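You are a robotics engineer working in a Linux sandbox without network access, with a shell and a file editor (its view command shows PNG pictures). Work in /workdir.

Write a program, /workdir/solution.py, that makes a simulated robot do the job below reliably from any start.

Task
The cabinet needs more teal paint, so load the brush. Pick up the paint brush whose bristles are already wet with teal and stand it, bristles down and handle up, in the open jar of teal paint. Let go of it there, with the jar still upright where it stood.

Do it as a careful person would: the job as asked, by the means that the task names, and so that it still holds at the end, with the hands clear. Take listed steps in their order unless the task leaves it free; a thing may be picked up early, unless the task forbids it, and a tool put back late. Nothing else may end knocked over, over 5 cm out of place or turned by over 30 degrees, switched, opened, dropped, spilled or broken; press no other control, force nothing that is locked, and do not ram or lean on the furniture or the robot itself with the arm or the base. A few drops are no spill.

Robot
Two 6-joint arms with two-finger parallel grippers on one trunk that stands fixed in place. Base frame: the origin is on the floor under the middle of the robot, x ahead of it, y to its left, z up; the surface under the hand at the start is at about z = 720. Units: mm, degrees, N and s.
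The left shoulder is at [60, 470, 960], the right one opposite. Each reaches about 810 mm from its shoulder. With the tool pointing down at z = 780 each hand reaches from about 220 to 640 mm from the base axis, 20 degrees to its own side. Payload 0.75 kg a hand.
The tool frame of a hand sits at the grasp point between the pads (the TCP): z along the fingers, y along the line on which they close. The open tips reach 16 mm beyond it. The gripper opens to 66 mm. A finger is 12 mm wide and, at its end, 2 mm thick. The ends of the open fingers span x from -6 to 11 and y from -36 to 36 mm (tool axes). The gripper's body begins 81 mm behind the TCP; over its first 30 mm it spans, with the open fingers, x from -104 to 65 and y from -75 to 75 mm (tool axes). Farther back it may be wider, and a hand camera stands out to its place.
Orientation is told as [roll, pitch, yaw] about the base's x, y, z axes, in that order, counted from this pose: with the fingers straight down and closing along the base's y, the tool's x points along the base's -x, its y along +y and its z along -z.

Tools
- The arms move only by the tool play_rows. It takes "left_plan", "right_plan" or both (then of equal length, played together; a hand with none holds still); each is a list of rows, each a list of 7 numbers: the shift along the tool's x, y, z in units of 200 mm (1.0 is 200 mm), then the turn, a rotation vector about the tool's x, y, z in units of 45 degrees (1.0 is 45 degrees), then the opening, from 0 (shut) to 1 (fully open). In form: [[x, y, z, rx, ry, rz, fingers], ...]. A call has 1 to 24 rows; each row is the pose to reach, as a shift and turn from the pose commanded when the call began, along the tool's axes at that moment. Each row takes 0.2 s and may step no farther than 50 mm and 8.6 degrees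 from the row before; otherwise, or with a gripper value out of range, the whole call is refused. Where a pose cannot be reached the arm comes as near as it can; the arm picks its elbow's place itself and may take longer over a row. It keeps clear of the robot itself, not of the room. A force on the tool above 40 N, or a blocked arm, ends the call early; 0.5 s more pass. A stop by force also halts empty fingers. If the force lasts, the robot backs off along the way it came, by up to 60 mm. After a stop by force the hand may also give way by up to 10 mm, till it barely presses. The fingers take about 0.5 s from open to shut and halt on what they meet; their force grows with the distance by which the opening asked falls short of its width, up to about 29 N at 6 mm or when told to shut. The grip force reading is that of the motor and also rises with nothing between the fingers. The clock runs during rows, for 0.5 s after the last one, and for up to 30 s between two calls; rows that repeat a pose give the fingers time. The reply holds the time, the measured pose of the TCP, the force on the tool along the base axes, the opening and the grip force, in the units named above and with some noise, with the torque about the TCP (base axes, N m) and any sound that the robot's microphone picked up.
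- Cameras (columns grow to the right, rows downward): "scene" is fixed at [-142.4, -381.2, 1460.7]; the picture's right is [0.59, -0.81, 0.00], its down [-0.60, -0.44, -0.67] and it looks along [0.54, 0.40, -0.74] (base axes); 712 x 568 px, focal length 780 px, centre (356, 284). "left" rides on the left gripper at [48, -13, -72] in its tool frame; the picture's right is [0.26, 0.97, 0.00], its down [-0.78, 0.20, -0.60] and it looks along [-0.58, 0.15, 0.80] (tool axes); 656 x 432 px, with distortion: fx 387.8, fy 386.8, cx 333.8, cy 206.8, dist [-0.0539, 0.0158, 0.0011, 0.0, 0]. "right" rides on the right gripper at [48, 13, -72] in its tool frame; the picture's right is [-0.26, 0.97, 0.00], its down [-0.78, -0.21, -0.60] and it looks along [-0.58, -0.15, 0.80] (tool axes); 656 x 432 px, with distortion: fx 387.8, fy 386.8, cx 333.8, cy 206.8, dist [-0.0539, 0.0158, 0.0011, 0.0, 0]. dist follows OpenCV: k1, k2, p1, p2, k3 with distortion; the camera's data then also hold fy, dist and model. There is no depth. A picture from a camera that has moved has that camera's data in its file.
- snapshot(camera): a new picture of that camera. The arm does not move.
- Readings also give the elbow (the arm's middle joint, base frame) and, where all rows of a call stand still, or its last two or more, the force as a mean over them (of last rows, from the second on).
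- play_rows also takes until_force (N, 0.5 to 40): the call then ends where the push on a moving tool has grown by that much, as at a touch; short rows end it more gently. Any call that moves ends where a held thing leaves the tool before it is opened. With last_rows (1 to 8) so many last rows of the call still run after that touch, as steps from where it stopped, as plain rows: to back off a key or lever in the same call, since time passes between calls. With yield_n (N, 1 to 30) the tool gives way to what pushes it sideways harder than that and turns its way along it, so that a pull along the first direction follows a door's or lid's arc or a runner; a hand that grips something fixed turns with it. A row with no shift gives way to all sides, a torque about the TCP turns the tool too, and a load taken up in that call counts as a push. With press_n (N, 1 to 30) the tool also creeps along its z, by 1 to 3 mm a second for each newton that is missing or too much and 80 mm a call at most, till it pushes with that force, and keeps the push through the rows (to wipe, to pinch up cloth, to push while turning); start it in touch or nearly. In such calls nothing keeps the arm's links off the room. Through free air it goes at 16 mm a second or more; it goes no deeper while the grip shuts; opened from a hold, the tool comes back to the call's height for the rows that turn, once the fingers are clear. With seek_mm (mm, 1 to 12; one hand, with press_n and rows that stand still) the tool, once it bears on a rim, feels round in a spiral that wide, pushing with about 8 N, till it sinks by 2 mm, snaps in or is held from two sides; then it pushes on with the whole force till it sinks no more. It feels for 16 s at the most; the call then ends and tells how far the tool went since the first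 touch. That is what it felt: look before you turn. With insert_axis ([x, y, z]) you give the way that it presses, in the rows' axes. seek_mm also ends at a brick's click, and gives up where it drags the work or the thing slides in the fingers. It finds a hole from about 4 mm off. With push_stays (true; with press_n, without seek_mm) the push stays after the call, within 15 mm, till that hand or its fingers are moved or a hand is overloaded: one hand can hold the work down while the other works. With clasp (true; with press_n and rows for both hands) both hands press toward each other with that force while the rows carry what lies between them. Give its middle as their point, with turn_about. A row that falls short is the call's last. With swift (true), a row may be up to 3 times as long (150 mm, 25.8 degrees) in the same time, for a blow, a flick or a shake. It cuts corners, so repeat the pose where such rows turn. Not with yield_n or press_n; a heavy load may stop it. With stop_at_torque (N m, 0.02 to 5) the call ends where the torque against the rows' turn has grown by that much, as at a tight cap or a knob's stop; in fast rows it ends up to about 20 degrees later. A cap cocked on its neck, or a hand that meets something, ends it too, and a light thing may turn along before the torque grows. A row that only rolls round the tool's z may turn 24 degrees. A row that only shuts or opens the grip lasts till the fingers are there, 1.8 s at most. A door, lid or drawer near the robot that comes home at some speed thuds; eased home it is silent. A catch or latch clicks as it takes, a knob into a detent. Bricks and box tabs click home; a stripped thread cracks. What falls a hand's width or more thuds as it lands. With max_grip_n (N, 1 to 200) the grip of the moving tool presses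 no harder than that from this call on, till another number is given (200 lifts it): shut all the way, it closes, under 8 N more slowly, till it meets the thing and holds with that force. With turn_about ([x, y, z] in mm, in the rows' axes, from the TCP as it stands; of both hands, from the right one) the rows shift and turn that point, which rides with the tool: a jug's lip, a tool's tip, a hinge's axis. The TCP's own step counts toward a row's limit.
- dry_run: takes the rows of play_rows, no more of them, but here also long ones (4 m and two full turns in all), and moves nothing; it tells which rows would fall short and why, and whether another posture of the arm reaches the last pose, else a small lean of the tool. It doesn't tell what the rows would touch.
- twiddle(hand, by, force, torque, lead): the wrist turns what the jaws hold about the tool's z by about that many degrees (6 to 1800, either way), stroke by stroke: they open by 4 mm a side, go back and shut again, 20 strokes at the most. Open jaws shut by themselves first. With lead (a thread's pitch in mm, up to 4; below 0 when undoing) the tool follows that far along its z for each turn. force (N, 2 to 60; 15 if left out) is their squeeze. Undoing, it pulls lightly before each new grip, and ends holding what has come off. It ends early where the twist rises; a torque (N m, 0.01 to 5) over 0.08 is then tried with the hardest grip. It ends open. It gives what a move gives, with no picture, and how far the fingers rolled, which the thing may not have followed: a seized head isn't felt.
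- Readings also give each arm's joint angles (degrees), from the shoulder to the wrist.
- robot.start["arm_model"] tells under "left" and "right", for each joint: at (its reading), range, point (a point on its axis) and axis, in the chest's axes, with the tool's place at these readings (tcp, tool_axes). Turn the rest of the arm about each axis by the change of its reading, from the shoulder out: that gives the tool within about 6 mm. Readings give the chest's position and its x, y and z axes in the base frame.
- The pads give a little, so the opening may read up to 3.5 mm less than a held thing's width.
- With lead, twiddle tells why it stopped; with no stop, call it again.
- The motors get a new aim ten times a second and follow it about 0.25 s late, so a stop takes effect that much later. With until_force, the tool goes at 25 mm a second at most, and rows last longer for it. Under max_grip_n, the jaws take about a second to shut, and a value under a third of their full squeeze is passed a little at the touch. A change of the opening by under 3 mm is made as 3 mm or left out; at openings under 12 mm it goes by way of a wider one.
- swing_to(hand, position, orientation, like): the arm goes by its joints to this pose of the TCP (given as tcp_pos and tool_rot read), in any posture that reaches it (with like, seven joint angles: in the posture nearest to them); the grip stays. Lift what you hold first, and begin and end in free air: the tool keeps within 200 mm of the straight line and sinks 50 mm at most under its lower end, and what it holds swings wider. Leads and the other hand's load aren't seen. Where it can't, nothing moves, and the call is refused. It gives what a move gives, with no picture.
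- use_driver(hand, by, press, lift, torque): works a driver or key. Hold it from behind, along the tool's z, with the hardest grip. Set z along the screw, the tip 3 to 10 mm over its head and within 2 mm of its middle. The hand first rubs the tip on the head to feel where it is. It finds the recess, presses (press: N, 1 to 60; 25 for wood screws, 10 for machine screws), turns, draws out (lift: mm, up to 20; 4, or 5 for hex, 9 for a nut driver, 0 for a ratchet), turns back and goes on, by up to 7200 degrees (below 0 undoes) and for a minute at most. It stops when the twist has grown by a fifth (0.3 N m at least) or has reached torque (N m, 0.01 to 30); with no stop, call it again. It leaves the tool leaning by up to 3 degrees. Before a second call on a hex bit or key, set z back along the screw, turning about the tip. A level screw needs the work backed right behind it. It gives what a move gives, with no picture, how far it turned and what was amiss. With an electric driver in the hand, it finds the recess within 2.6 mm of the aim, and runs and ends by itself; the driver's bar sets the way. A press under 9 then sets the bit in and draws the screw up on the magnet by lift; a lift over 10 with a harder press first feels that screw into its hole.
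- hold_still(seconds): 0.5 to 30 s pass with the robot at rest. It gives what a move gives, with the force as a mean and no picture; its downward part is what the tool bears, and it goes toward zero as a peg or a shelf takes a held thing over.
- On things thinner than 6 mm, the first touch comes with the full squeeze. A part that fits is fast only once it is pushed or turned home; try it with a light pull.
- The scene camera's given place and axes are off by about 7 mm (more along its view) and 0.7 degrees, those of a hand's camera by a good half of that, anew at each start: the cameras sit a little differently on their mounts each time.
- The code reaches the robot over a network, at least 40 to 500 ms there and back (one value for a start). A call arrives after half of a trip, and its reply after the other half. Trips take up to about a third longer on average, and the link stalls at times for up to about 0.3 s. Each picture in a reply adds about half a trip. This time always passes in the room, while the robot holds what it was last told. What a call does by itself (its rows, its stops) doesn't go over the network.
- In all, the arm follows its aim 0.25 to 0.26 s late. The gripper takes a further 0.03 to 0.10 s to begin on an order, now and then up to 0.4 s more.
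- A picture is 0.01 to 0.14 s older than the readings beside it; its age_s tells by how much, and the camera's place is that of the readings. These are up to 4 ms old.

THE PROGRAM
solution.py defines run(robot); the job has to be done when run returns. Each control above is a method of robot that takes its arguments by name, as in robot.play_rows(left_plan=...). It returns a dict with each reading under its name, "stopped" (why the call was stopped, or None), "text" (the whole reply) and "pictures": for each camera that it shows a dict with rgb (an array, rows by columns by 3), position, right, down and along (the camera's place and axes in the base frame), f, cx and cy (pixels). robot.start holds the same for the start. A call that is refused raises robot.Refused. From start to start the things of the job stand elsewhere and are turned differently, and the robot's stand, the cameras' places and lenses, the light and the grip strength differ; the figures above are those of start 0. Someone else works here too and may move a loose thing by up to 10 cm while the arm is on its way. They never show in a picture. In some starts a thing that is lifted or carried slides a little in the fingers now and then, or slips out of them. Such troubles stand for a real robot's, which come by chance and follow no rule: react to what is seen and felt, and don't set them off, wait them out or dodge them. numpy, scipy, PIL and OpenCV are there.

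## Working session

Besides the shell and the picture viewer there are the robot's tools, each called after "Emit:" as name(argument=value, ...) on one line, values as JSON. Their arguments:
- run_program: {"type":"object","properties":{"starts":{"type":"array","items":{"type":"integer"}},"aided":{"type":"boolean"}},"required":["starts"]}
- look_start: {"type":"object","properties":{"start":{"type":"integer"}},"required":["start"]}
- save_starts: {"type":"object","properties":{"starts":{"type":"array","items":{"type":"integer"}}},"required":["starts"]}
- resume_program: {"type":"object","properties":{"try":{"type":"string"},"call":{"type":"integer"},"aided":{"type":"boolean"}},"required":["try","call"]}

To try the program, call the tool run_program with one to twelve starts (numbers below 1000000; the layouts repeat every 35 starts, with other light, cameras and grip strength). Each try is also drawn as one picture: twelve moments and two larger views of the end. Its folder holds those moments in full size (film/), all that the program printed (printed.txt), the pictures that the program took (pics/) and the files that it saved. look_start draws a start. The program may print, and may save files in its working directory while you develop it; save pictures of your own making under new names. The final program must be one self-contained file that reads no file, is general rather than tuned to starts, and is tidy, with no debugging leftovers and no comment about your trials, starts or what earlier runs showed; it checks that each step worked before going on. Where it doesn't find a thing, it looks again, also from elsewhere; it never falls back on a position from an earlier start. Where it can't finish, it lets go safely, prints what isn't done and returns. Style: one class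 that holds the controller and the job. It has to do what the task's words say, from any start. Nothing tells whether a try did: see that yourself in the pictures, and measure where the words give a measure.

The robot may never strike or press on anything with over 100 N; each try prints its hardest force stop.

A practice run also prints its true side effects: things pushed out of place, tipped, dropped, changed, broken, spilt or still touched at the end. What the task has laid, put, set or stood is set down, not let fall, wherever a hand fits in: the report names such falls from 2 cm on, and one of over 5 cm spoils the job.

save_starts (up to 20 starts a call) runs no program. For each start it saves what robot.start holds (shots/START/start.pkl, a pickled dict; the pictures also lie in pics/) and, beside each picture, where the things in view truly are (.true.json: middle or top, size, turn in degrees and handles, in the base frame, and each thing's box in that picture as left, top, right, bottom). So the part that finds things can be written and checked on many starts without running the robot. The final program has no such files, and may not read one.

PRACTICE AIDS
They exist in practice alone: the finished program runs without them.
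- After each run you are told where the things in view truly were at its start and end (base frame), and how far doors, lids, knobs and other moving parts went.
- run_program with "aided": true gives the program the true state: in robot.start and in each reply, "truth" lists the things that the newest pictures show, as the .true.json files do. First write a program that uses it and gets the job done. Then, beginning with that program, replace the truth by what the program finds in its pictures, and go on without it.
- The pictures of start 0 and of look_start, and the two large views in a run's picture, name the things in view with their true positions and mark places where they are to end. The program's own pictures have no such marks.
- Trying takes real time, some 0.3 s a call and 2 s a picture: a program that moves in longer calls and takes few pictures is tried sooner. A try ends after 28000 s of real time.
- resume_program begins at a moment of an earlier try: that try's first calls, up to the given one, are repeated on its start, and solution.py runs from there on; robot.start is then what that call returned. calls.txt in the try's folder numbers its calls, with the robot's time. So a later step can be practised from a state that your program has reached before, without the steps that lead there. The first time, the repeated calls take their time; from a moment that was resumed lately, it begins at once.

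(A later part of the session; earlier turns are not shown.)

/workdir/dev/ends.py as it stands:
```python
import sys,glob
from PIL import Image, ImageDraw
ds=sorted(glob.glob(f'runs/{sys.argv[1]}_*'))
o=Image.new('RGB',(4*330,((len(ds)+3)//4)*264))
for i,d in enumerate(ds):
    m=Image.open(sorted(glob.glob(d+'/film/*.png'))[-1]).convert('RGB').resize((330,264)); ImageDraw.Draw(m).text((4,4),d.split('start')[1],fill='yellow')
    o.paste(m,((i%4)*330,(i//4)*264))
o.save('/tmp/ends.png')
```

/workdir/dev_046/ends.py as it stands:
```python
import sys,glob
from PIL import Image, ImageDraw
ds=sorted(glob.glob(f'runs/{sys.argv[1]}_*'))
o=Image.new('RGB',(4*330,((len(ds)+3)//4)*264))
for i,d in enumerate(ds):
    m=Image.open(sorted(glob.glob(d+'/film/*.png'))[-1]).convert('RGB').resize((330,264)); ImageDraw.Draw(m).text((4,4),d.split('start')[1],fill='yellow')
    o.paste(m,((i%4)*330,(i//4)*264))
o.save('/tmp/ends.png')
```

View /tmp/ends.png

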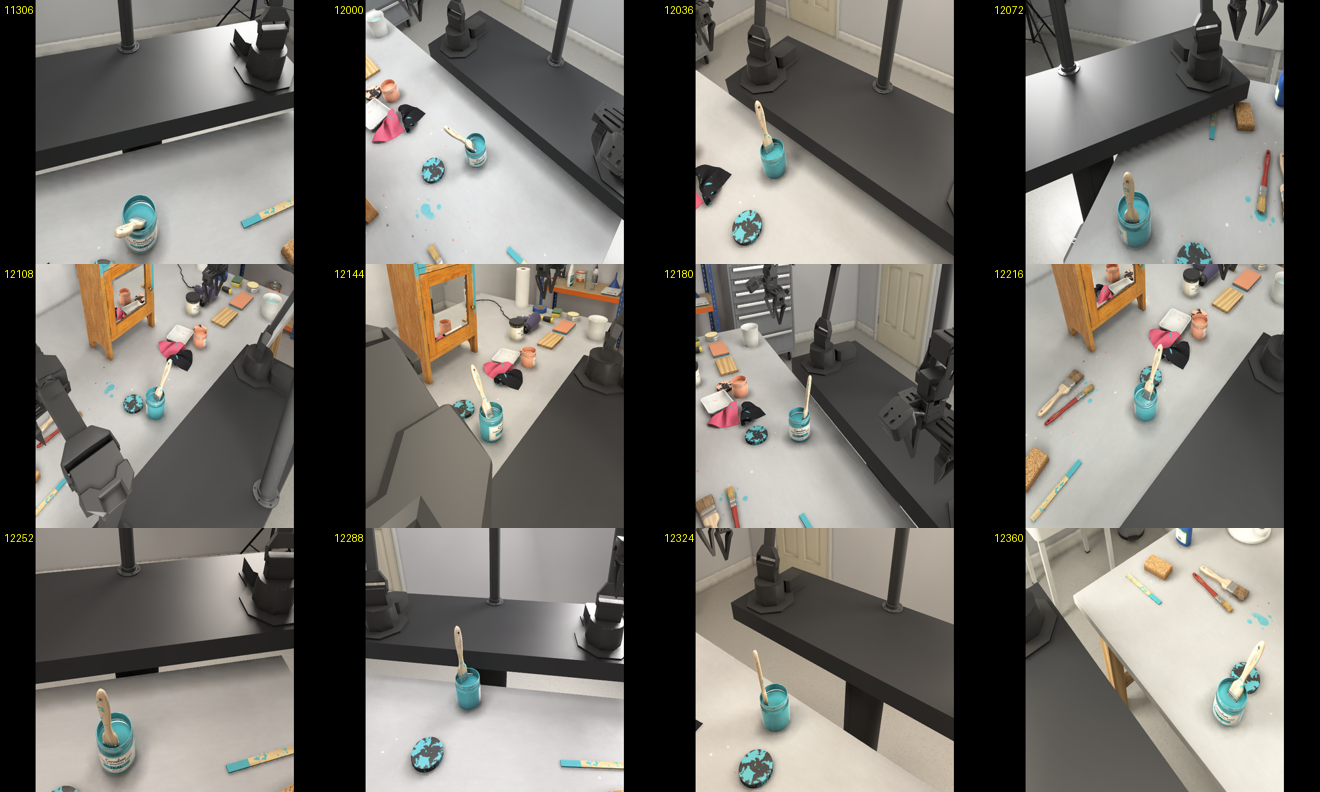

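Emit:
run_program(starts=[12396,12432,12468,12504,12540,12576,12612,12648,12684,12720,12756,12792])

```text
start 12396: the program ran to its end; ended at 80 s after 60 calls; force stops 0; side effects: none; picture: runs/078_start12396/film.png
truly, at the start (base frame, mm): wet paint brush middle [306.0, 210.0, 727.0], turned -24.0 degrees; teal paint jar middle [250.0, -113.0, 764.0], turned 8.0 degrees; used stir stick middle [441.0, 330.0, 722.0], turned -85.0 degrees; teal paint jar lid middle [476.0, -175.0, 727.0], turned -90.0 degrees; sanding block middle [551.0, 360.0, 735.0], turned -75.0 degrees
truly, at the end (base frame, mm): wet paint brush middle [232.0, -138.0, 838.0], turned 55.0 degrees; teal paint jar middle [250.0, -113.0, 764.0], turned 8.0 degrees; used stir stick middle [441.0, 330.0, 722.0], turned -85.0 degrees; black rag middle [520.0, -457.0, 734.0], its own corners [[545.0, -451.0, 721.0], [551.0, -396.0, 721.0], [443.0, -424.0, 721.0], [524.0, -555.0, 721.0]], 42% lying open; sanding block middle [551.0, 360.0, 735.0], turned -75.0 degrees; coral paint jar middle [509.0, -639.0, 754.0], turned -50.0 degrees
Done: the brush stands in the jar.

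start 12432: the program ran to its end; ended at 128 s after 79 calls; force stops 0; side effects: none; picture: runs/078_start12432/film.png
truly, at the start (base frame, mm): wet paint brush middle [323.0, 68.0, 727.0], turned -170.0 degrees; teal paint jar middle [410.0, -93.0, 764.0], turned 5.0 degrees; teal paint jar lid middle [575.0, -114.0, 727.0], turned -90.0 degrees
truly, at the end (base frame, mm): wet paint brush middle [416.0, -123.0, 838.0], turned 102.0 degrees; teal paint jar middle [410.0, -93.0, 764.0], turned 6.0 degrees; coral paint jar middle [559.0, -489.0, 754.0], turned -50.0 degrees; used stir stick middle [540.0, 391.0, 722.0], turned -85.0 degrees
truly, parts that move: mirror door turns from 0 (shut) to 120 (open) degrees: 0 at the start, 0 to 0 on the way, 0 at the end; brass drop pull turns from 0 (shut) to 150 (open) degrees: -0 at the start, -0 to -0 on the way, -0 at the end
Setback: the brush is not under the hand.
Setback: the brush has swung in the fingers.
Done: the brush stands in the jar.

start 12468: the program ran to its end; ended at 97 s after 72 calls; force stops 0; side effects: none; picture: runs/078_start12468/film.png
truly, at the start (base frame, mm): wet paint brush middle [396.0, 118.0, 727.0], turned 50.0 degrees; teal paint jar middle [345.0, -63.0, 764.0], turned 66.0 degrees; teal paint jar lid middle [475.0, -66.0, 727.0], turned -90.0 degrees; used stir stick middle [440.0, 439.0, 722.0], turned -85.0 degrees; water mister trigger middle [690.0, 419.0, 900.0], turned to -0.0 degrees (shut 0.0, open 20.0); black rag middle [470.0, -407.0, 734.0], its own corners [[495.0, -401.0, 721.0], [501.0, -346.0, 721.0], [393.0, -374.0, 721.0], [474.0, -505.0, 721.0]], 42% lying open; narrow paint brush middle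 [642.0, 241.0, 725.0], turned -94.0 degrees
truly, at the end (base frame, mm): wet paint brush middle [332.0, -90.0, 838.0], turned 60.0 degrees; teal paint jar middle [345.0, -64.0, 764.0], turned 67.0 degrees; used stir stick middle [440.0, 439.0, 722.0], turned -85.0 degrees; black rag middle [470.0, -407.0, 734.0], its own corners [[495.0, -401.0, 721.0], [501.0, -346.0, 721.0], [393.0, -374.0, 721.0], [474.0, -505.0, 721.0]], 42% lying open; coral paint jar middle [459.0, -589.0, 754.0], turned -50.0 degrees; sanding block middle [550.0, 469.0, 735.0], turned -75.0 degrees; pink rag middle [556.0, -448.0, 734.0], its own corners [[552.0, -473.0, 721.0], [498.0, -485.0, 721.0], [516.0, -374.0, 721.0], [654.0, -443.0, 721.0]], 42% lying open
truly, parts that move: water mister trigger turns from 0 (shut) to 20 (open) degrees: -0 at the start, -0 to -0 on the way, -0 at the end; mirror door turns from 0 (shut) to 120 (open) degrees: 0 at the start, 0 to 0 on the way, 0 at the end
Done: the brush stands in the jar.

start 12504: the program ran to its end; ended at 86 s after 59 calls; force stops 0; side effects: none; picture: runs/078_start12504/film.png
truly, at the start (base frame, mm): wet paint brush middle [306.0, 227.0, 727.0], turned -96.0 degrees; teal paint jar middle [370.0, -106.0, 764.0], turned -3.0 degrees; used stir stick middle [490.0, 340.0, 722.0], turned -85.0 degrees; teal paint jar lid middle [525.0, -165.0, 727.0], turned -90.0 degrees; sanding block middle [600.0, 370.0, 735.0], turned -75.0 degrees; narrow paint brush middle [692.0, 142.0, 725.0], turned -94.0 degrees
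truly, at the end (base frame, mm): wet paint brush middle [401.0, -125.0, 817.0], turned 148.0 degrees; teal paint jar middle [370.0, -106.0, 764.0], turned -3.0 degrees; black rag middle [520.0, -407.0, 734.0], its own corners [[545.0, -401.0, 721.0], [551.0, -346.0, 721.0], [443.0, -374.0, 721.0], [524.0, -505.0, 721.0]], 42% lying open; used stir stick middle [490.0, 340.0, 722.0], turned -85.0 degrees; coral paint jar middle [509.0, -589.0, 754.0], turned -50.0 degrees
truly, parts that move: mirror door turns from 0 (shut) to 120 (open) degrees: 0 at the start, 0 to 0 on the way, 0 at the end
Done: the brush stands in the jar.

start 12540: the program ran to its end; ended at 103 s after 57 calls; force stops 0; side effects: none; picture: runs/078_start12540/film.png
truly, at the start (base frame, mm): wet paint brush middle [301.0, 206.0, 727.0], turned -64.0 degrees; teal paint jar middle [250.0, -83.0, 764.0], turned -79.0 degrees; teal paint jar lid middle [389.0, -75.0, 727.0], turned -90.0 degrees; used stir stick middle [354.0, 430.0, 722.0], turned -85.0 degrees; narrow paint brush middle [556.0, 232.0, 725.0], turned -94.0 degrees; sanding block middle [464.0, 460.0, 735.0], turned -75.0 degrees
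truly, at the end (base frame, mm): wet paint brush middle [235.0, -110.0, 838.0], turned 62.0 degrees; teal paint jar middle [250.0, -84.0, 764.0], turned -78.0 degrees; used stir stick middle [354.0, 430.0, 722.0], turned -85.0 degrees; sanding block middle [464.0, 460.0, 735.0], turned -75.0 degrees; coral paint jar middle [509.0, -539.0, 754.0], turned -50.0 degrees; black rag middle [520.0, -357.0, 734.0], its own corners [[545.0, -351.0, 721.0], [551.0, -296.0, 721.0], [443.0, -324.0, 721.0], [524.0, -455.0, 721.0]], 42% lying open
truly, parts that move: mirror door turns from 0 (shut) to 120 (open) degrees: 0 at the start, 0 to 0 on the way, 0 at the end
Done: the brush stands in the jar.

start 12576: the program ran to its end; ended at 96 s after 62 calls; force stops 0; side effects: none; picture: runs/078_start12576/film.png
truly, at the start (base frame, mm): wet paint brush middle [426.0, -104.0, 727.0], turned -165.0 degrees; teal paint jar middle [358.0, -286.0, 764.0], turned 23.0 degrees; teal paint jar lid middle [525.0, -284.0, 727.0], turned -90.0 degrees; used stir stick middle [490.0, 221.0, 722.0], turned -85.0 degrees; black rag middle [520.0, -457.0, 734.0], its own corners [[545.0, -451.0, 721.0], [551.0, -396.0, 721.0], [443.0, -424.0, 721.0], [524.0, -555.0, 721.0]], 42% lying open
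truly, at the end (base frame, mm): wet paint brush middle [363.0, -263.0, 838.0], turned -104.0 degrees; teal paint jar middle [358.0, -286.0, 764.0], turned 23.0 degrees; black rag middle [520.0, -457.0, 734.0], its own corners [[545.0, -451.0, 721.0], [551.0, -396.0, 721.0], [443.0, -424.0, 721.0], [524.0, -555.0, 721.0]], 42% lying open; teal paint jar lid middle [525.0, -284.0, 727.0], turned -90.0 degrees; coral paint jar middle [509.0, -639.0, 754.0], turned -50.0 degrees
Done: the brush stands in the jar.

start 12612: the program ran to its end; ended at 113 s after 70 calls; force stops 0; side effects: none; picture: runs/078_start12612/film.png
truly, at the start (base frame, mm): wet paint brush middle [288.0, 182.0, 727.0], turned 89.0 degrees; teal paint jar middle [258.0, -71.0, 764.0], turned 125.0 degrees; teal paint jar lid middle [383.0, -125.0, 727.0], turned -90.0 degrees; sanding block middle [458.0, 410.0, 735.0], turned -75.0 degrees; used stir stick middle [348.0, 380.0, 722.0], turned -85.0 degrees; water mister trigger middle [740.0, 419.0, 900.0], turned to -0.0 degrees (shut 0.0, open 20.0); narrow paint brush middle [550.0, 182.0, 725.0], turned -94.0 degrees; wide paint brush middle [619.0, 182.0, 728.0], turned -82.0 degrees; water mister middle [740.0, 450.0, 832.0], turned 90.0 degrees
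truly, at the end (base frame, mm): wet paint brush middle [232.0, -98.0, 819.0], turned 46.0 degrees; teal paint jar middle [258.0, -71.0, 764.0], turned 125.0 degrees; used stir stick middle [348.0, 380.0, 722.0], turned -85.0 degrees; sanding block middle [458.0, 410.0, 735.0], turned -75.0 degrees; black rag middle [520.0, -407.0, 734.0], its own corners [[545.0, -401.0, 721.0], [551.0, -346.0, 721.0], [443.0, -374.0, 721.0], [524.0, -505.0, 721.0]], 42% lying open; coral paint jar middle [509.0, -589.0, 754.0], turned -50.0 degrees
truly, parts that move: water mister trigger turns from 0 (shut) to 20 (open) degrees: -0 at the start, -0 to -0 on the way, -0 at the end; mirror door turns from 0 (shut) to 120 (open) degrees: 0 at the start, 0 to 0 on the way, 0 at the end
Done: the brush stands in the jar.

start 12648: the program ran to its end; ended at 80 s after 57 calls; force stops 0; side effects: none; picture: runs/078_start12648/film.png
truly, at the start (base frame, mm): wet paint brush middle [363.0, 181.0, 727.0], turned -177.0 degrees; teal paint jar middle [260.0, -70.0, 764.0], turned 65.0 degrees; teal paint jar lid middle [423.0, -125.0, 727.0], turned -90.0 degrees; used stir stick middle [388.0, 380.0, 722.0], turned -85.0 degrees; sanding block middle [498.0, 410.0, 735.0], turned -75.0 degrees; narrow paint brush middle [590.0, 182.0, 725.0], turned -94.0 degrees
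truly, at the end (base frame, mm): wet paint brush middle [226.0, -93.0, 822.0], turned 34.0 degrees; teal paint jar middle [259.0, -71.0, 764.0], turned 65.0 degrees; used stir stick middle [388.0, 380.0, 722.0], turned -85.0 degrees; sanding block middle [498.0, 410.0, 735.0], turned -75.0 degrees; black rag middle [520.0, -407.0, 734.0], its own corners [[545.0, -401.0, 721.0], [551.0, -346.0, 721.0], [443.0, -374.0, 721.0], [524.0, -505.0, 721.0]], 42% lying open; coral paint jar middle [509.0, -589.0, 754.0], turned -50.0 degrees
truly, parts that move: water mister trigger turns from 0 (shut) to 20 (open) degrees: -0 at the start, -0 to -0 on the way, -0 at the end
Done: the brush stands in the jar.

start 12684: the program ran to its end; ended at 120 s after 92 calls; force stops 0; side effects: none; picture: runs/078_start12684/film.png
truly, at the start (base frame, mm): wet paint brush middle [445.0, 93.0, 727.0], turned 165.0 degrees; teal paint jar middle [414.0, -48.0, 764.0], turned -93.0 degrees; teal paint jar lid middle [500.0, -175.0, 727.0], turned -90.0 degrees; used stir stick middle [465.0, 330.0, 722.0], turned -85.0 degrees
truly, at the end (base frame, mm): wet paint brush middle [453.0, -51.0, 822.0], turned 176.0 degrees; teal paint jar middle [414.0, -48.0, 764.0], turned -93.0 degrees; used stir stick middle [465.0, 330.0, 722.0], turned -85.0 degrees
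truly, parts that move: mirror door turns from 0 (shut) to 120 (open) degrees: 0 at the start, 0 to 0 on the way, 0 at the end
Moving the brush to where it can be taken by its neck.
Done: the brush stands in the jar.

start 12720: the program ran to its end; ended at 99 s after 69 calls; force stops 0; side effects: none; picture: runs/078_start12720/film.png
truly, at the start (base frame, mm): wet paint brush middle [414.0, 264.0, 727.0], turned -89.0 degrees; teal paint jar middle [295.0, 47.0, 764.0], turned 127.0 degrees; teal paint jar lid middle [525.0, -35.0, 727.0], turned -90.0 degrees
truly, at the end (base frame, mm): wet paint brush middle [279.0, 11.0, 822.0], turned 66.0 degrees; teal paint jar middle [295.0, 47.0, 764.0], turned 127.0 degrees; black rag middle [520.0, -407.0, 734.0], its own corners [[545.0, -401.0, 721.0], [551.0, -346.0, 721.0], [443.0, -374.0, 721.0], [524.0, -505.0, 721.0]], 42% lying open; used stir stick middle [490.0, 470.0, 722.0], turned -85.0 degrees; coral paint jar middle [509.0, -589.0, 754.0], turned -50.0 degrees
truly, parts that move: water mister trigger turns from 0 (shut) to 20 (open) degrees: -0 at the start, -0 to -0 on the way, -0 at the end
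Done: the brush stands in the jar.

start 12756: the program ran to its end; ended at 97 s after 81 calls; force stops 0; side effects: none; picture: runs/078_start12756/film.png
truly, at the start (base frame, mm): wet paint brush middle [366.0, 200.0, 727.0], turned 155.0 degrees; teal paint jar middle [238.0, -124.0, 764.0], turned 117.0 degrees; teal paint jar lid middle [391.0, -75.0, 727.0], turned -90.0 degrees; used stir stick middle [356.0, 430.0, 722.0], turned -85.0 degrees; narrow paint brush middle [558.0, 232.0, 725.0], turned -94.0 degrees; sanding block middle [466.0, 460.0, 735.0], turned -75.0 degrees; black rag middle [470.0, -357.0, 734.0], its own corners [[495.0, -351.0, 721.0], [501.0, -296.0, 721.0], [393.0, -324.0, 721.0], [474.0, -455.0, 721.0]], 42% lying open
truly, at the end (base frame, mm): wet paint brush middle [225.0, -162.0, 818.0], turned 69.0 degrees; teal paint jar middle [237.0, -128.0, 764.0], turned 120.0 degrees; used stir stick middle [356.0, 430.0, 722.0], turned -85.0 degrees; sanding block middle [466.0, 460.0, 735.0], turned -75.0 degrees; coral paint jar middle [459.0, -539.0, 754.0], turned -50.0 degrees; black rag middle [470.0, -357.0, 734.0], its own corners [[495.0, -351.0, 721.0], [501.0, -296.0, 721.0], [393.0, -324.0, 721.0], [474.0, -455.0, 721.0]], 42% lying open; pink rag middle [555.0, -398.0, 734.0], its own corners [[552.0, -424.0, 721.0], [498.0, -435.0, 721.0], [516.0, -324.0, 721.0], [654.0, -393.0, 721.0]], 42% lying open
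truly, parts that move: water mister trigger turns from 0 (shut) to 20 (open) degrees: -0 at the start, -0 to -0 on the way, -0 at the end; mirror door turns from 0 (shut) to 120 (open) degrees: 0 at the start, 0 to 0 on the way, 0 at the end
Done: the brush stands in the jar.

start 12792: the program ran to its end; ended at 120 s after 81 calls; force stops 0; side effects: none; picture: runs/078_start12792/film.png
truly, at the start (base frame, mm): wet paint brush middle [388.0, 84.0, 727.0], turned 49.0 degrees; teal paint jar middle [369.0, -103.0, 764.0], turned 109.0 degrees; teal paint jar lid middle [525.0, -163.0, 727.0], turned -90.0 degrees; black rag middle [520.0, -407.0, 734.0], its own corners [[545.0, -401.0, 721.0], [551.0, -346.0, 721.0], [443.0, -374.0, 721.0], [524.0, -505.0, 721.0]], 42% lying open
truly, at the end (base frame, mm): wet paint brush middle [361.0, -141.0, 822.0], turned 78.0 degrees; teal paint jar middle [369.0, -103.0, 764.0], turned 109.0 degrees; black rag middle [520.0, -407.0, 734.0], its own corners [[545.0, -401.0, 721.0], [551.0, -346.0, 721.0], [443.0, -374.0, 721.0], [524.0, -505.0, 721.0]], 42% lying open; coral paint jar middle [509.0, -589.0, 754.0], turned -50.0 degrees
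truly, parts that move: mirror door turns from 0 (shut) to 120 (open) degrees: 0 at the start, 0 to 0 on the way, 0 at the end
Done: the brush stands in the jar.
```

```bash
cd /workdir && python3 dev/ends.py 078; md5sum solution.py final_f.py runs/078_start12792/solution.py; grep -n '#' solution.py | head -60; grep -nE 'open\(|import |truth|pickle|imwrite' solution.py; wc solution.py
```

```text
81cd61fb11d543326627b2b0192cb971  solution.py
81cd61fb11d543326627b2b0192cb971  final_f.py
81cd61fb11d543326627b2b0192cb971  runs/078_start12792/solution.py
17:# Brush frame: origin at the bristle tips, x to the handle's end, z through the flat face.
25:# Jar frame: origin under its middle, on the table.
29:# Tool frame: where the pads take the brush, and the hand as spheres (x, y, z, radius).
42:# The robot's own table-like base plate, and the room that the hands may use.
44:PLATE_MARGIN = 25.0    # how far off a camera may have the plate's edge
49:# Putting the brush in: the tips' height over the jar's floor, the lean, and how far off the jar's middle
50:# the brush's axis passes the rim when it leans there. A steep brush stays put on the slippery floor.
55:# How far the held brush may be off where it is expected, along and about its own axes:
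56:# by the arm's error at first sight, by its play from look to look, and by sliding between the pads.
59:# Joints rest this far off their command (weight), give or take the dead band (friction).
116:PADS = shift(z=10)    # a held brush swings about this point of the tool
117:FLAT, ON_EDGE = np.eye(4), shift(z=10) @ turn(0, 90)    # how a brush can lie on the table
129:        self.holder = None      # the hand that holds the brush
130:        self.seat = None        # the brush's pose in that hand's tool frame
131:        self.in_hand = None     # the same as measured at the jar, which takes up the arm's own error
132:        self.jar = None         # the jar's foot
133:        self.brush = None       # the brush's pose on the table, as if it lay flat
134:        self.lie = FLAT         # how it really lies there
135:        self.stood = None       # the brush's pose in the jar, once it may be there
136:        self.table_views = []   # latest pictures that show where the table is free
137:        self.jar_sights = {}    # for each camera: its pose, the jar's pose as it had it, and the edges it saw
138:        self.tried_grasps = []      # hand and tool pose of each grasp that was set out for
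139:        self.tried_bearings = []    # the ways of leaning the brush that were tried with the present grip
141:    # ------------------------------------------------------------------ arm geometry
150:        limits[2, 0], limits[4, 0] = crank + 10, 8.0    # a bent elbow and wrist keep the arm off singular postures
244:    # ------------------------------------------------------------------ paths
305:    # ------------------------------------------------------------------ moving
431:    # ------------------------------------------------------------------ pictures
441:        # An overexposed channel is guessed from the others: grey, unless green shows more than blue, as wood does.
484:    # ------------------------------------------------------------------ how the things look
589:    # ------------------------------------------------------------------ fitting a thing to pictures
742:    # ------------------------------------------------------------------ planning
999:    # ------------------------------------------------------------------ finding the things
1071:    # ------------------------------------------------------------------ taking and laying down the brush
1163:        for _ in range(3):    # fingertips that press on the table catch on it as they close
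1256:    # ------------------------------------------------------------------ standing the brush in the jar
1413:    # ------------------------------------------------------------------ the job
7:import itertools
8:from functools import partial
10:import cv2
11:import numpy as np
12:from scipy.spatial.transform import Rotation
 1464  9414 79740 solution.py
```

View /tmp/ends.png

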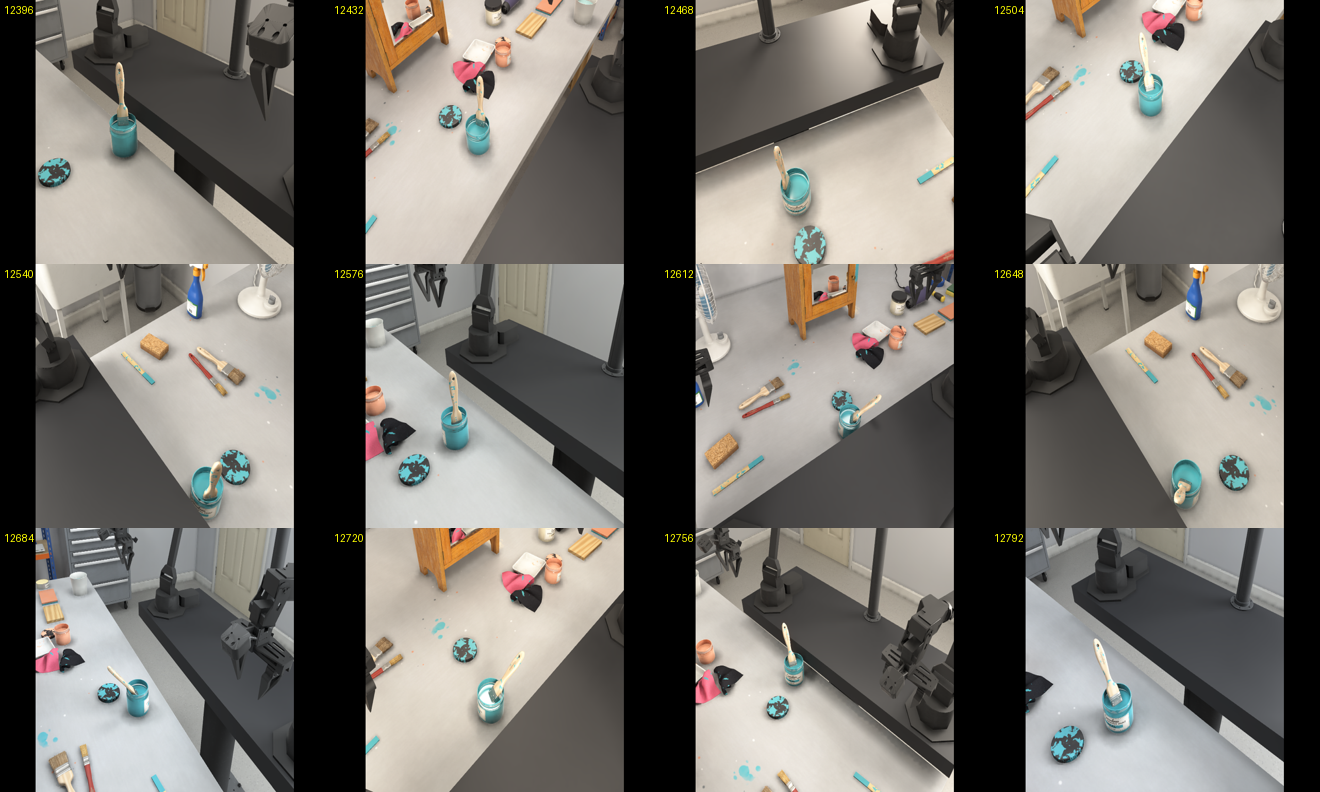

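Emit:
run_program(starts=[12828,12864,12900,12936,12972,13008,13044,13080,13116,13152,13188,13224])

```text
start 12828: the program ran to its end; ended at 91 s after 61 calls; force stops 0; side effects: none; picture: runs/079_start12828/film.png
truly, at the start (base frame, mm): wet paint brush middle [383.0, 0.0, 727.0], turned 122.0 degrees; teal paint jar middle [572.0, 12.0, 764.0], turned -147.0 degrees
truly, at the end (base frame, mm): wet paint brush middle [611.0, 14.0, 822.0], turned -177.0 degrees; teal paint jar middle [572.0, 12.0, 764.0], turned -146.0 degrees
Done: the brush stands in the jar.

start 12864: the program ran to its end; ended at 118 s after 77 calls; force stops 0; side effects: none; picture: runs/079_start12864/film.png
truly, at the start (base frame, mm): wet paint brush middle [278.0, -16.0, 727.0], turned -136.0 degrees; teal paint jar middle [296.0, -251.0, 764.0], turned -140.0 degrees; teal paint jar lid middle [475.0, -235.0, 727.0], turned -90.0 degrees; black rag middle [470.0, -457.0, 734.0], its own corners [[495.0, -451.0, 721.0], [501.0, -396.0, 721.0], [393.0, -424.0, 721.0], [474.0, -555.0, 721.0]], 42% lying open; used stir stick middle [440.0, 270.0, 722.0], turned -85.0 degrees; pink rag middle [556.0, -498.0, 734.0], its own corners [[552.0, -523.0, 721.0], [498.0, -535.0, 721.0], [516.0, -424.0, 721.0], [654.0, -493.0, 721.0]], 42% lying open; mirror door middle [779.0, -398.0, 971.0], turned to 0.0 degrees (shut 0.0, open 120.0)
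truly, at the end (base frame, mm): wet paint brush middle [281.0, -224.0, 838.0], turned -61.0 degrees; teal paint jar middle [296.0, -251.0, 764.0], turned -140.0 degrees; black rag middle [470.0, -457.0, 734.0], its own corners [[495.0, -451.0, 721.0], [501.0, -396.0, 721.0], [393.0, -424.0, 721.0], [474.0, -555.0, 721.0]], 42% lying open; used stir stick middle [440.0, 270.0, 722.0], turned -85.0 degrees; coral paint jar middle [459.0, -639.0, 754.0], turned -50.0 degrees; teal paint jar lid middle [475.0, -235.0, 727.0], turned -90.0 degrees; pink rag middle [556.0, -498.0, 734.0], its own corners [[552.0, -523.0, 721.0], [498.0, -535.0, 721.0], [516.0, -424.0, 721.0], [654.0, -493.0, 721.0]], 42% lying open
truly, parts that move: mirror door turns from 0 (shut) to 120 (open) degrees: 0 at the start, 0 to 0 on the way, 0 at the end
Setback: the watching hand does not see the jar.
Done: the brush stands in the jar.

start 12900: the program ran to its end; ended at 127 s after 75 calls; force stops 0; side effects: none; picture: runs/079_start12900/film.png
truly, at the start (base frame, mm): wet paint brush middle [371.0, 46.0, 727.0], turned 59.0 degrees; teal paint jar middle [258.0, -237.0, 764.0], turned -14.0 degrees; teal paint jar lid middle [475.0, -237.0, 727.0], turned -90.0 degrees; used stir stick middle [440.0, 268.0, 722.0], turned -85.0 degrees; black rag middle [470.0, -407.0, 734.0], its own corners [[495.0, -401.0, 721.0], [501.0, -346.0, 721.0], [393.0, -374.0, 721.0], [474.0, -505.0, 721.0]], 42% lying open; narrow paint brush middle [642.0, 70.0, 725.0], turned -94.0 degrees; sanding block middle [550.0, 298.0, 735.0], turned -75.0 degrees; mirror door middle [779.0, -348.0, 971.0], turned to 0.0 degrees (shut 0.0, open 120.0); pink rag middle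 [555.0, -448.0, 734.0], its own corners [[552.0, -474.0, 721.0], [498.0, -485.0, 721.0], [516.0, -374.0, 721.0], [654.0, -443.0, 721.0]], 42% lying open
truly, at the end (base frame, mm): wet paint brush middle [244.0, -190.0, 828.0], turned -74.0 degrees; teal paint jar middle [256.0, -233.0, 764.0], turned -12.0 degrees; black rag middle [470.0, -407.0, 734.0], its own corners [[495.0, -401.0, 721.0], [501.0, -346.0, 721.0], [393.0, -374.0, 721.0], [474.0, -505.0, 721.0]], 42% lying open; coral paint jar middle [459.0, -589.0, 754.0], turned -50.0 degrees; used stir stick middle [440.0, 268.0, 722.0], turned -85.0 degrees; pink rag middle [555.0, -448.0, 734.0], its own corners [[552.0, -474.0, 721.0], [498.0, -485.0, 721.0], [516.0, -374.0, 721.0], [654.0, -443.0, 721.0]], 42% lying open; teal paint jar lid middle [475.0, -237.0, 727.0], turned -90.0 degrees
truly, parts that move: mirror door turns from 0 (shut) to 120 (open) degrees: 0 at the start, 0 to 0 on the way, 0 at the end
Setback: the brush is not under the hand.
Done: the brush stands in the jar.

start 12936: the program ran to its end; ended at 114 s after 78 calls; force stops 0; side effects: none; picture: runs/079_start12936/film.png
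truly, at the start (base frame, mm): wet paint brush middle [315.0, 271.0, 727.0], turned -53.0 degrees; teal paint jar middle [287.0, -63.0, 764.0], turned -139.0 degrees; teal paint jar lid middle [475.0, -40.0, 727.0], turned -90.0 degrees; black rag middle [470.0, -357.0, 734.0], its own corners [[495.0, -351.0, 721.0], [501.0, -296.0, 721.0], [393.0, -324.0, 721.0], [474.0, -455.0, 721.0]], 42% lying open; used stir stick middle [440.0, 465.0, 722.0], turned -85.0 degrees
truly, at the end (base frame, mm): wet paint brush middle [274.0, -103.0, 822.0], turned 73.0 degrees; teal paint jar middle [286.0, -66.0, 764.0], turned -136.0 degrees; coral paint jar middle [459.0, -539.0, 754.0], turned -50.0 degrees; black rag middle [470.0, -357.0, 734.0], its own corners [[495.0, -351.0, 721.0], [501.0, -296.0, 721.0], [393.0, -324.0, 721.0], [474.0, -455.0, 721.0]], 42% lying open; pink rag middle [555.0, -398.0, 734.0], its own corners [[552.0, -424.0, 721.0], [498.0, -435.0, 721.0], [516.0, -324.0, 721.0], [654.0, -393.0, 721.0]], 42% lying open
truly, parts that move: water mister trigger turns from 0 (shut) to 20 (open) degrees: -0 at the start, -0 to -0 on the way, -0 at the end; mirror door turns from 0 (shut) to 120 (open) degrees: 0 at the start, 0 to 0 on the way, 0 at the end
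Setback: the brush is not under the hand.
Done: the brush stands in the jar.

start 12972: the program ran to its end; ended at 86 s after 59 calls; force stops 0; side effects: none; picture: runs/079_start12972/film.png
truly, at the start (base frame, mm): wet paint brush middle [286.0, -13.0, 727.0], turned 67.0 degrees; teal paint jar middle [554.0, -42.0, 764.0], turned 107.0 degrees; teal paint jar lid middle [575.0, -169.0, 727.0], turned -90.0 degrees; used stir stick middle [540.0, 336.0, 722.0], turned -85.0 degrees
truly, at the end (base frame, mm): wet paint brush middle [542.0, -2.0, 824.0], turned -73.0 degrees; teal paint jar middle [554.0, -41.0, 764.0], turned 107.0 degrees; black rag middle [570.0, -407.0, 734.0], its own corners [[595.0, -401.0, 721.0], [601.0, -346.0, 721.0], [493.0, -374.0, 721.0], [574.0, -505.0, 721.0]], 42% lying open; used stir stick middle [540.0, 336.0, 722.0], turned -85.0 degrees
truly, parts that move: water mister trigger turns from 0 (shut) to 20 (open) degrees: -0 at the start, -0 to -0 on the way, -0 at the end; mirror door turns from 0 (shut) to 120 (open) degrees: 0 at the start, 0 to 0 on the way, 0 at the end
Done: the brush stands in the jar.

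start 13008: the program ran to its end; ended at 259 s after 153 calls; force stops 0; side effects: none; picture: runs/079_start13008/film.png
truly, at the start (base frame, mm): wet paint brush middle [363.0, -40.0, 727.0], turned -170.0 degrees; teal paint jar middle [364.0, -237.0, 764.0], turned -25.0 degrees; black rag middle [520.0, -407.0, 734.0], its own corners [[545.0, -401.0, 721.0], [551.0, -346.0, 721.0], [443.0, -374.0, 721.0], [524.0, -505.0, 721.0]], 42% lying open; teal paint jar lid middle [525.0, -186.0, 727.0], turned -90.0 degrees; pink rag middle [606.0, -448.0, 734.0], its own corners [[602.0, -473.0, 721.0], [548.0, -485.0, 721.0], [566.0, -374.0, 721.0], [704.0, -443.0, 721.0]], 42% lying open; coral paint jar middle [509.0, -589.0, 754.0], turned -50.0 degrees
truly, at the end (base frame, mm): wet paint brush middle [343.0, -204.0, 822.0], turned -57.0 degrees; teal paint jar middle [364.0, -237.0, 764.0], turned -25.0 degrees; black rag middle [520.0, -407.0, 734.0], its own corners [[545.0, -401.0, 721.0], [551.0, -346.0, 721.0], [443.0, -374.0, 721.0], [524.0, -505.0, 721.0]], 42% lying open; used stir stick middle [490.0, 319.0, 722.0], turned -85.0 degrees; coral paint jar middle [509.0, -589.0, 754.0], turned -50.0 degrees
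truly, parts that move: mirror door turns from 0 (shut) to 120 (open) degrees: 0 at the start, 0 to 0 on the way, 0 at the end
Setback: the brush slipped out of the fingers.
Moving the brush to where it can be taken by its neck.
Setback: the brush slipped out of the fingers.
Done: the brush stands in the jar.

start 13044: the program ran to its end; ended at 174 s after 102 calls; force stops 0; side effects: none; picture: runs/079_start13044/film.png
truly, at the start (base frame, mm): wet paint brush middle [359.0, 158.0, 727.0], turned 144.0 degrees; teal paint jar middle [265.0, -43.0, 764.0], turned 74.0 degrees; teal paint jar lid middle [475.0, -97.0, 727.0], turned -90.0 degrees; used stir stick middle [440.0, 408.0, 722.0], turned -85.0 degrees; water mister trigger middle [690.0, 369.0, 900.0], turned to -0.0 degrees (shut 0.0, open 20.0); sanding block middle [550.0, 438.0, 735.0], turned -75.0 degrees; narrow paint brush middle [642.0, 210.0, 725.0], turned -94.0 degrees
truly, at the end (base frame, mm): wet paint brush middle [242.0, -67.0, 838.0], turned 45.0 degrees; teal paint jar middle [265.0, -44.0, 764.0], turned 75.0 degrees; used stir stick middle [440.0, 408.0, 722.0], turned -85.0 degrees; black rag middle [470.0, -457.0, 734.0], its own corners [[495.0, -451.0, 721.0], [501.0, -396.0, 721.0], [393.0, -424.0, 721.0], [474.0, -555.0, 721.0]], 42% lying open; sanding block middle [550.0, 438.0, 735.0], turned -75.0 degrees; coral paint jar middle [459.0, -639.0, 754.0], turned -50.0 degrees; pink rag middle [555.0, -498.0, 734.0], its own corners [[552.0, -524.0, 721.0], [498.0, -535.0, 721.0], [516.0, -424.0, 721.0], [654.0, -493.0, 721.0]], 42% lying open
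truly, parts that move: water mister trigger turns from 0 (shut) to 20 (open) degrees: -0 at the start, -0 to -0 on the way, -0 at the end; mirror door turns from 0 (shut) to 120 (open) degrees: 0 at the start, 0 to 0 on the way, 0 at the end
Setback: the brush is not under the hand.
Setback: the brush slipped out of the fingers.
Done: the brush stands in the jar.

start 13080: the program ran to its end; ended at 127 s after 70 calls; force stops 0; side effects: none; picture: runs/079_start13080/film.png
truly, at the start (base frame, mm): wet paint brush middle [384.0, 63.0, 727.0], turned 37.0 degrees; teal paint jar middle [343.0, -134.0, 764.0], turned -91.0 degrees; teal paint jar lid middle [527.0, -125.0, 727.0], turned -90.0 degrees; black rag middle [470.0, -407.0, 734.0], its own corners [[495.0, -401.0, 721.0], [501.0, -346.0, 721.0], [393.0, -374.0, 721.0], [474.0, -505.0, 721.0]], 42% lying open; used stir stick middle [492.0, 380.0, 722.0], turned -85.0 degrees
truly, at the end (base frame, mm): wet paint brush middle [318.0, -103.0, 823.0], turned -52.0 degrees; teal paint jar middle [342.0, -133.0, 764.0], turned -91.0 degrees; black rag middle [470.0, -407.0, 734.0], its own corners [[495.0, -401.0, 721.0], [501.0, -346.0, 721.0], [393.0, -374.0, 721.0], [474.0, -505.0, 721.0]], 42% lying open; coral paint jar middle [459.0, -589.0, 754.0], turned -50.0 degrees; pink rag middle [556.0, -448.0, 734.0], its own corners [[552.0, -473.0, 721.0], [498.0, -485.0, 721.0], [516.0, -374.0, 721.0], [654.0, -443.0, 721.0]], 42% lying open
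truly, parts that move: mirror door turns from 0 (shut) to 120 (open) degrees: 0 at the start, 0 to 0 on the way, 0 at the end
Setback: the brush is not under the hand.
Done: the brush stands in the jar.

start 13116: the program ran to its end; ended at 105 s after 75 calls; force stops 0; side effects: none; picture: runs/079_start13116/film.png
truly, at the start (base frame, mm): wet paint brush middle [248.0, 177.0, 727.0], turned -66.0 degrees; teal paint jar middle [307.0, -43.0, 764.0], turned -135.0 degrees; teal paint jar lid middle [475.0, -70.0, 727.0], turned -90.0 degrees; used stir stick middle [440.0, 435.0, 722.0], turned -85.0 degrees; water mister trigger middle [690.0, 419.0, 900.0], turned to -0.0 degrees (shut 0.0, open 20.0); narrow paint brush middle [642.0, 237.0, 725.0], turned -94.0 degrees
truly, at the end (base frame, mm): wet paint brush middle [285.0, -78.0, 824.0], turned 57.0 degrees; teal paint jar middle [307.0, -44.0, 764.0], turned -135.0 degrees; used stir stick middle [440.0, 435.0, 722.0], turned -85.0 degrees; black rag middle [470.0, -407.0, 734.0], its own corners [[495.0, -401.0, 721.0], [501.0, -346.0, 721.0], [393.0, -374.0, 721.0], [474.0, -505.0, 721.0]], 42% lying open; coral paint jar middle [459.0, -589.0, 754.0], turned -50.0 degrees; pink rag middle [555.0, -448.0, 734.0], its own corners [[552.0, -474.0, 721.0], [498.0, -485.0, 721.0], [516.0, -374.0, 721.0], [654.0, -443.0, 721.0]], 42% lying open
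truly, parts that move: water mister trigger turns from 0 (shut) to 20 (open) degrees: -0 at the start, -0 to -0 on the way, -0 at the end; mirror door turns from 0 (shut) to 120 (open) degrees: 0 at the start, 0 to 0 on the way, 0 at the end
Setback: the brush is not under the hand.
Done: the brush stands in the jar.

start 13152: the program ran to its end; ended at 102 s after 61 calls; force stops 0; side effects: none; picture: runs/079_start13152/film.png
truly, at the start (base frame, mm): wet paint brush middle [364.0, 120.0, 727.0], turned -106.0 degrees; teal paint jar middle [350.0, -126.0, 764.0], turned -138.0 degrees; teal paint jar lid middle [575.0, -155.0, 727.0], turned -90.0 degrees; used stir stick middle [540.0, 350.0, 722.0], turned -85.0 degrees
truly, at the end (base frame, mm): wet paint brush middle [373.0, -143.0, 838.0], turned 144.0 degrees; teal paint jar middle [350.0, -126.0, 764.0], turned -138.0 degrees; black rag middle [570.0, -407.0, 734.0], its own corners [[595.0, -401.0, 721.0], [601.0, -346.0, 721.0], [493.0, -374.0, 721.0], [574.0, -505.0, 721.0]], 42% lying open; used stir stick middle [540.0, 350.0, 722.0], turned -85.0 degrees; coral paint jar middle [559.0, -589.0, 754.0], turned -50.0 degrees
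truly, parts that move: mirror door turns from 0 (shut) to 120 (open) degrees: 0 at the start, 0 to 0 on the way, 0 at the end
Done: the brush stands in the jar.

start 13188: the program ran to its end; ended at 95 s after 58 calls; force stops 0; side effects: none; picture: runs/079_start13188/film.png
truly, at the start (base frame, mm): wet paint brush middle [412.0, 120.0, 727.0], turned -140.0 degrees; teal paint jar middle [461.0, -87.0, 764.0], turned -140.0 degrees
truly, at the end (base frame, mm): wet paint brush middle [490.0, -95.0, 838.0], turned 164.0 degrees; teal paint jar middle [461.0, -87.0, 764.0], turned -139.0 degrees
truly, parts that move: mirror door turns from 0 (shut) to 120 (open) degrees: 0 at the start, 0 to 0 on the way, 0 at the end
Done: the brush stands in the jar.

start 13224: the program ran to its end; ended at 92 s after 63 calls; force stops 0; side effects: none; picture: runs/079_start13224/film.png
truly, at the start (base frame, mm): wet paint brush middle [310.0, 10.0, 727.0], turned -83.0 degrees; teal paint jar middle [343.0, -214.0, 764.0], turned -158.0 degrees; black rag middle [520.0, -407.0, 734.0], its own corners [[545.0, -401.0, 721.0], [551.0, -346.0, 721.0], [443.0, -374.0, 721.0], [524.0, -505.0, 721.0]], 42% lying open; teal paint jar lid middle [525.0, -217.0, 727.0], turned -90.0 degrees; coral paint jar middle [509.0, -589.0, 754.0], turned -50.0 degrees; pink rag middle [606.0, -448.0, 734.0], its own corners [[602.0, -473.0, 721.0], [548.0, -485.0, 721.0], [566.0, -374.0, 721.0], [704.0, -443.0, 721.0]], 42% lying open; used stir stick middle [490.0, 288.0, 722.0], turned -85.0 degrees; narrow paint brush middle [692.0, 90.0, 725.0], turned -94.0 degrees
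truly, at the end (base frame, mm): wet paint brush middle [328.0, -189.0, 838.0], turned -59.0 degrees; teal paint jar middle [343.0, -214.0, 764.0], turned -158.0 degrees; black rag middle [520.0, -407.0, 734.0], its own corners [[545.0, -401.0, 721.0], [551.0, -346.0, 721.0], [443.0, -374.0, 721.0], [524.0, -505.0, 721.0]], 42% lying open; coral paint jar middle [509.0, -589.0, 754.0], turned -50.0 degrees
Done: the brush stands in the jar.
```

```bash
cd /workdir && python3 dev/ends.py 079; md5sum solution.py runs/079_start13224/solution.py; for k in 'slipped out' 'has swung' 'under the hand' 'does not see the jar'; do echo "$k: tries $(grep -l "$k" runs/07[789]_*/printed.txt | wc -l), times $(cat runs/07[789]_*/printed.txt | grep -c "$k")"; done; cat runs/07[789]_*/printed.txt | sort | uniq -c
```

```text
81cd61fb11d543326627b2b0192cb971  solution.py
81cd61fb11d543326627b2b0192cb971  runs/079_start13224/solution.py
slipped out: tries 6, times 8
has swung: tries 2, times 2
under the hand: tries 11, times 12
does not see the jar: tries 1, times 1
     36 Done: the brush stands in the jar.
      4 Moving the brush to where it can be taken by its neck.
      1 Setback: the brush has been moved under the hand.
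      2 Setback: the brush has swung in the fingers.
     11 Setback: the brush is not under the hand.
      8 Setback: the brush slipped out of the fingers.
      1 Setback: the watching hand does not see the jar.
      1 The brush does not lie where the grasp was planned.
```

View /tmp/ends.png

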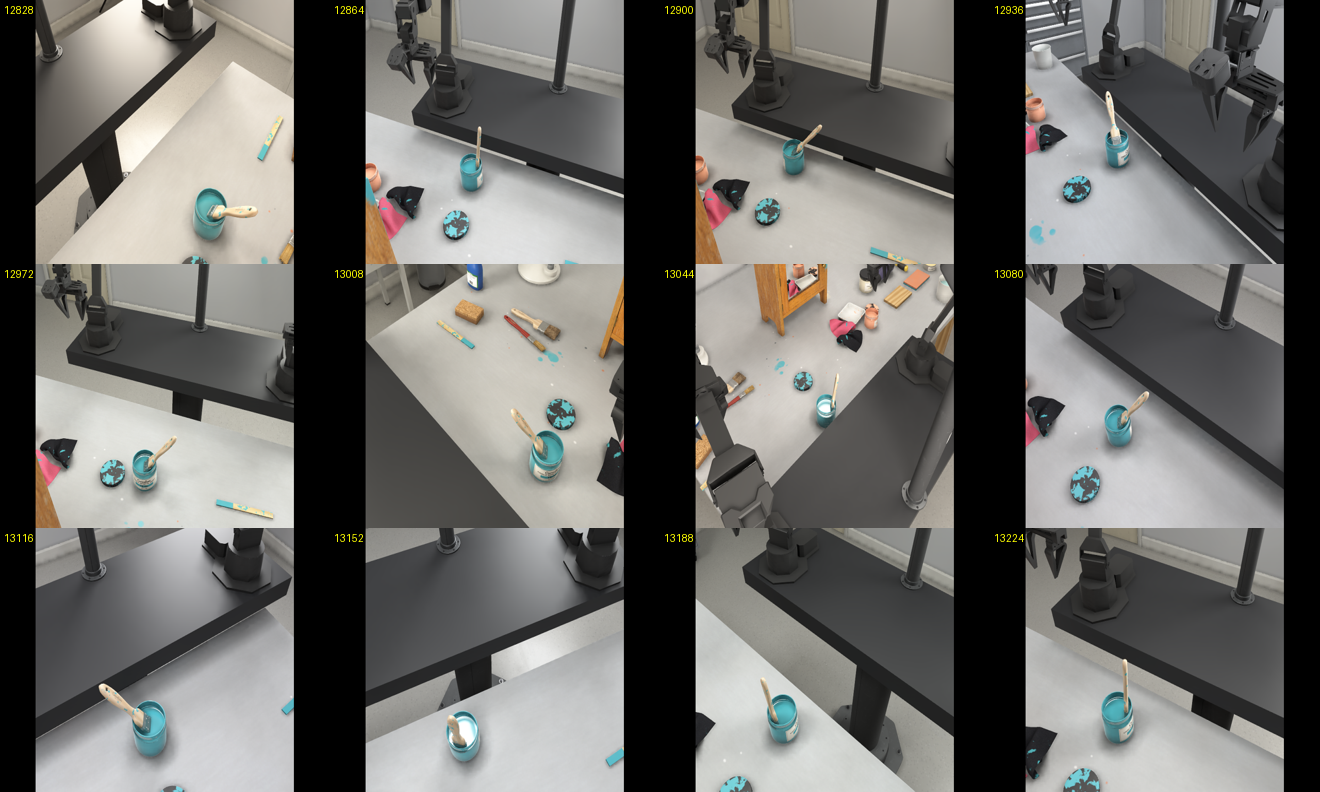

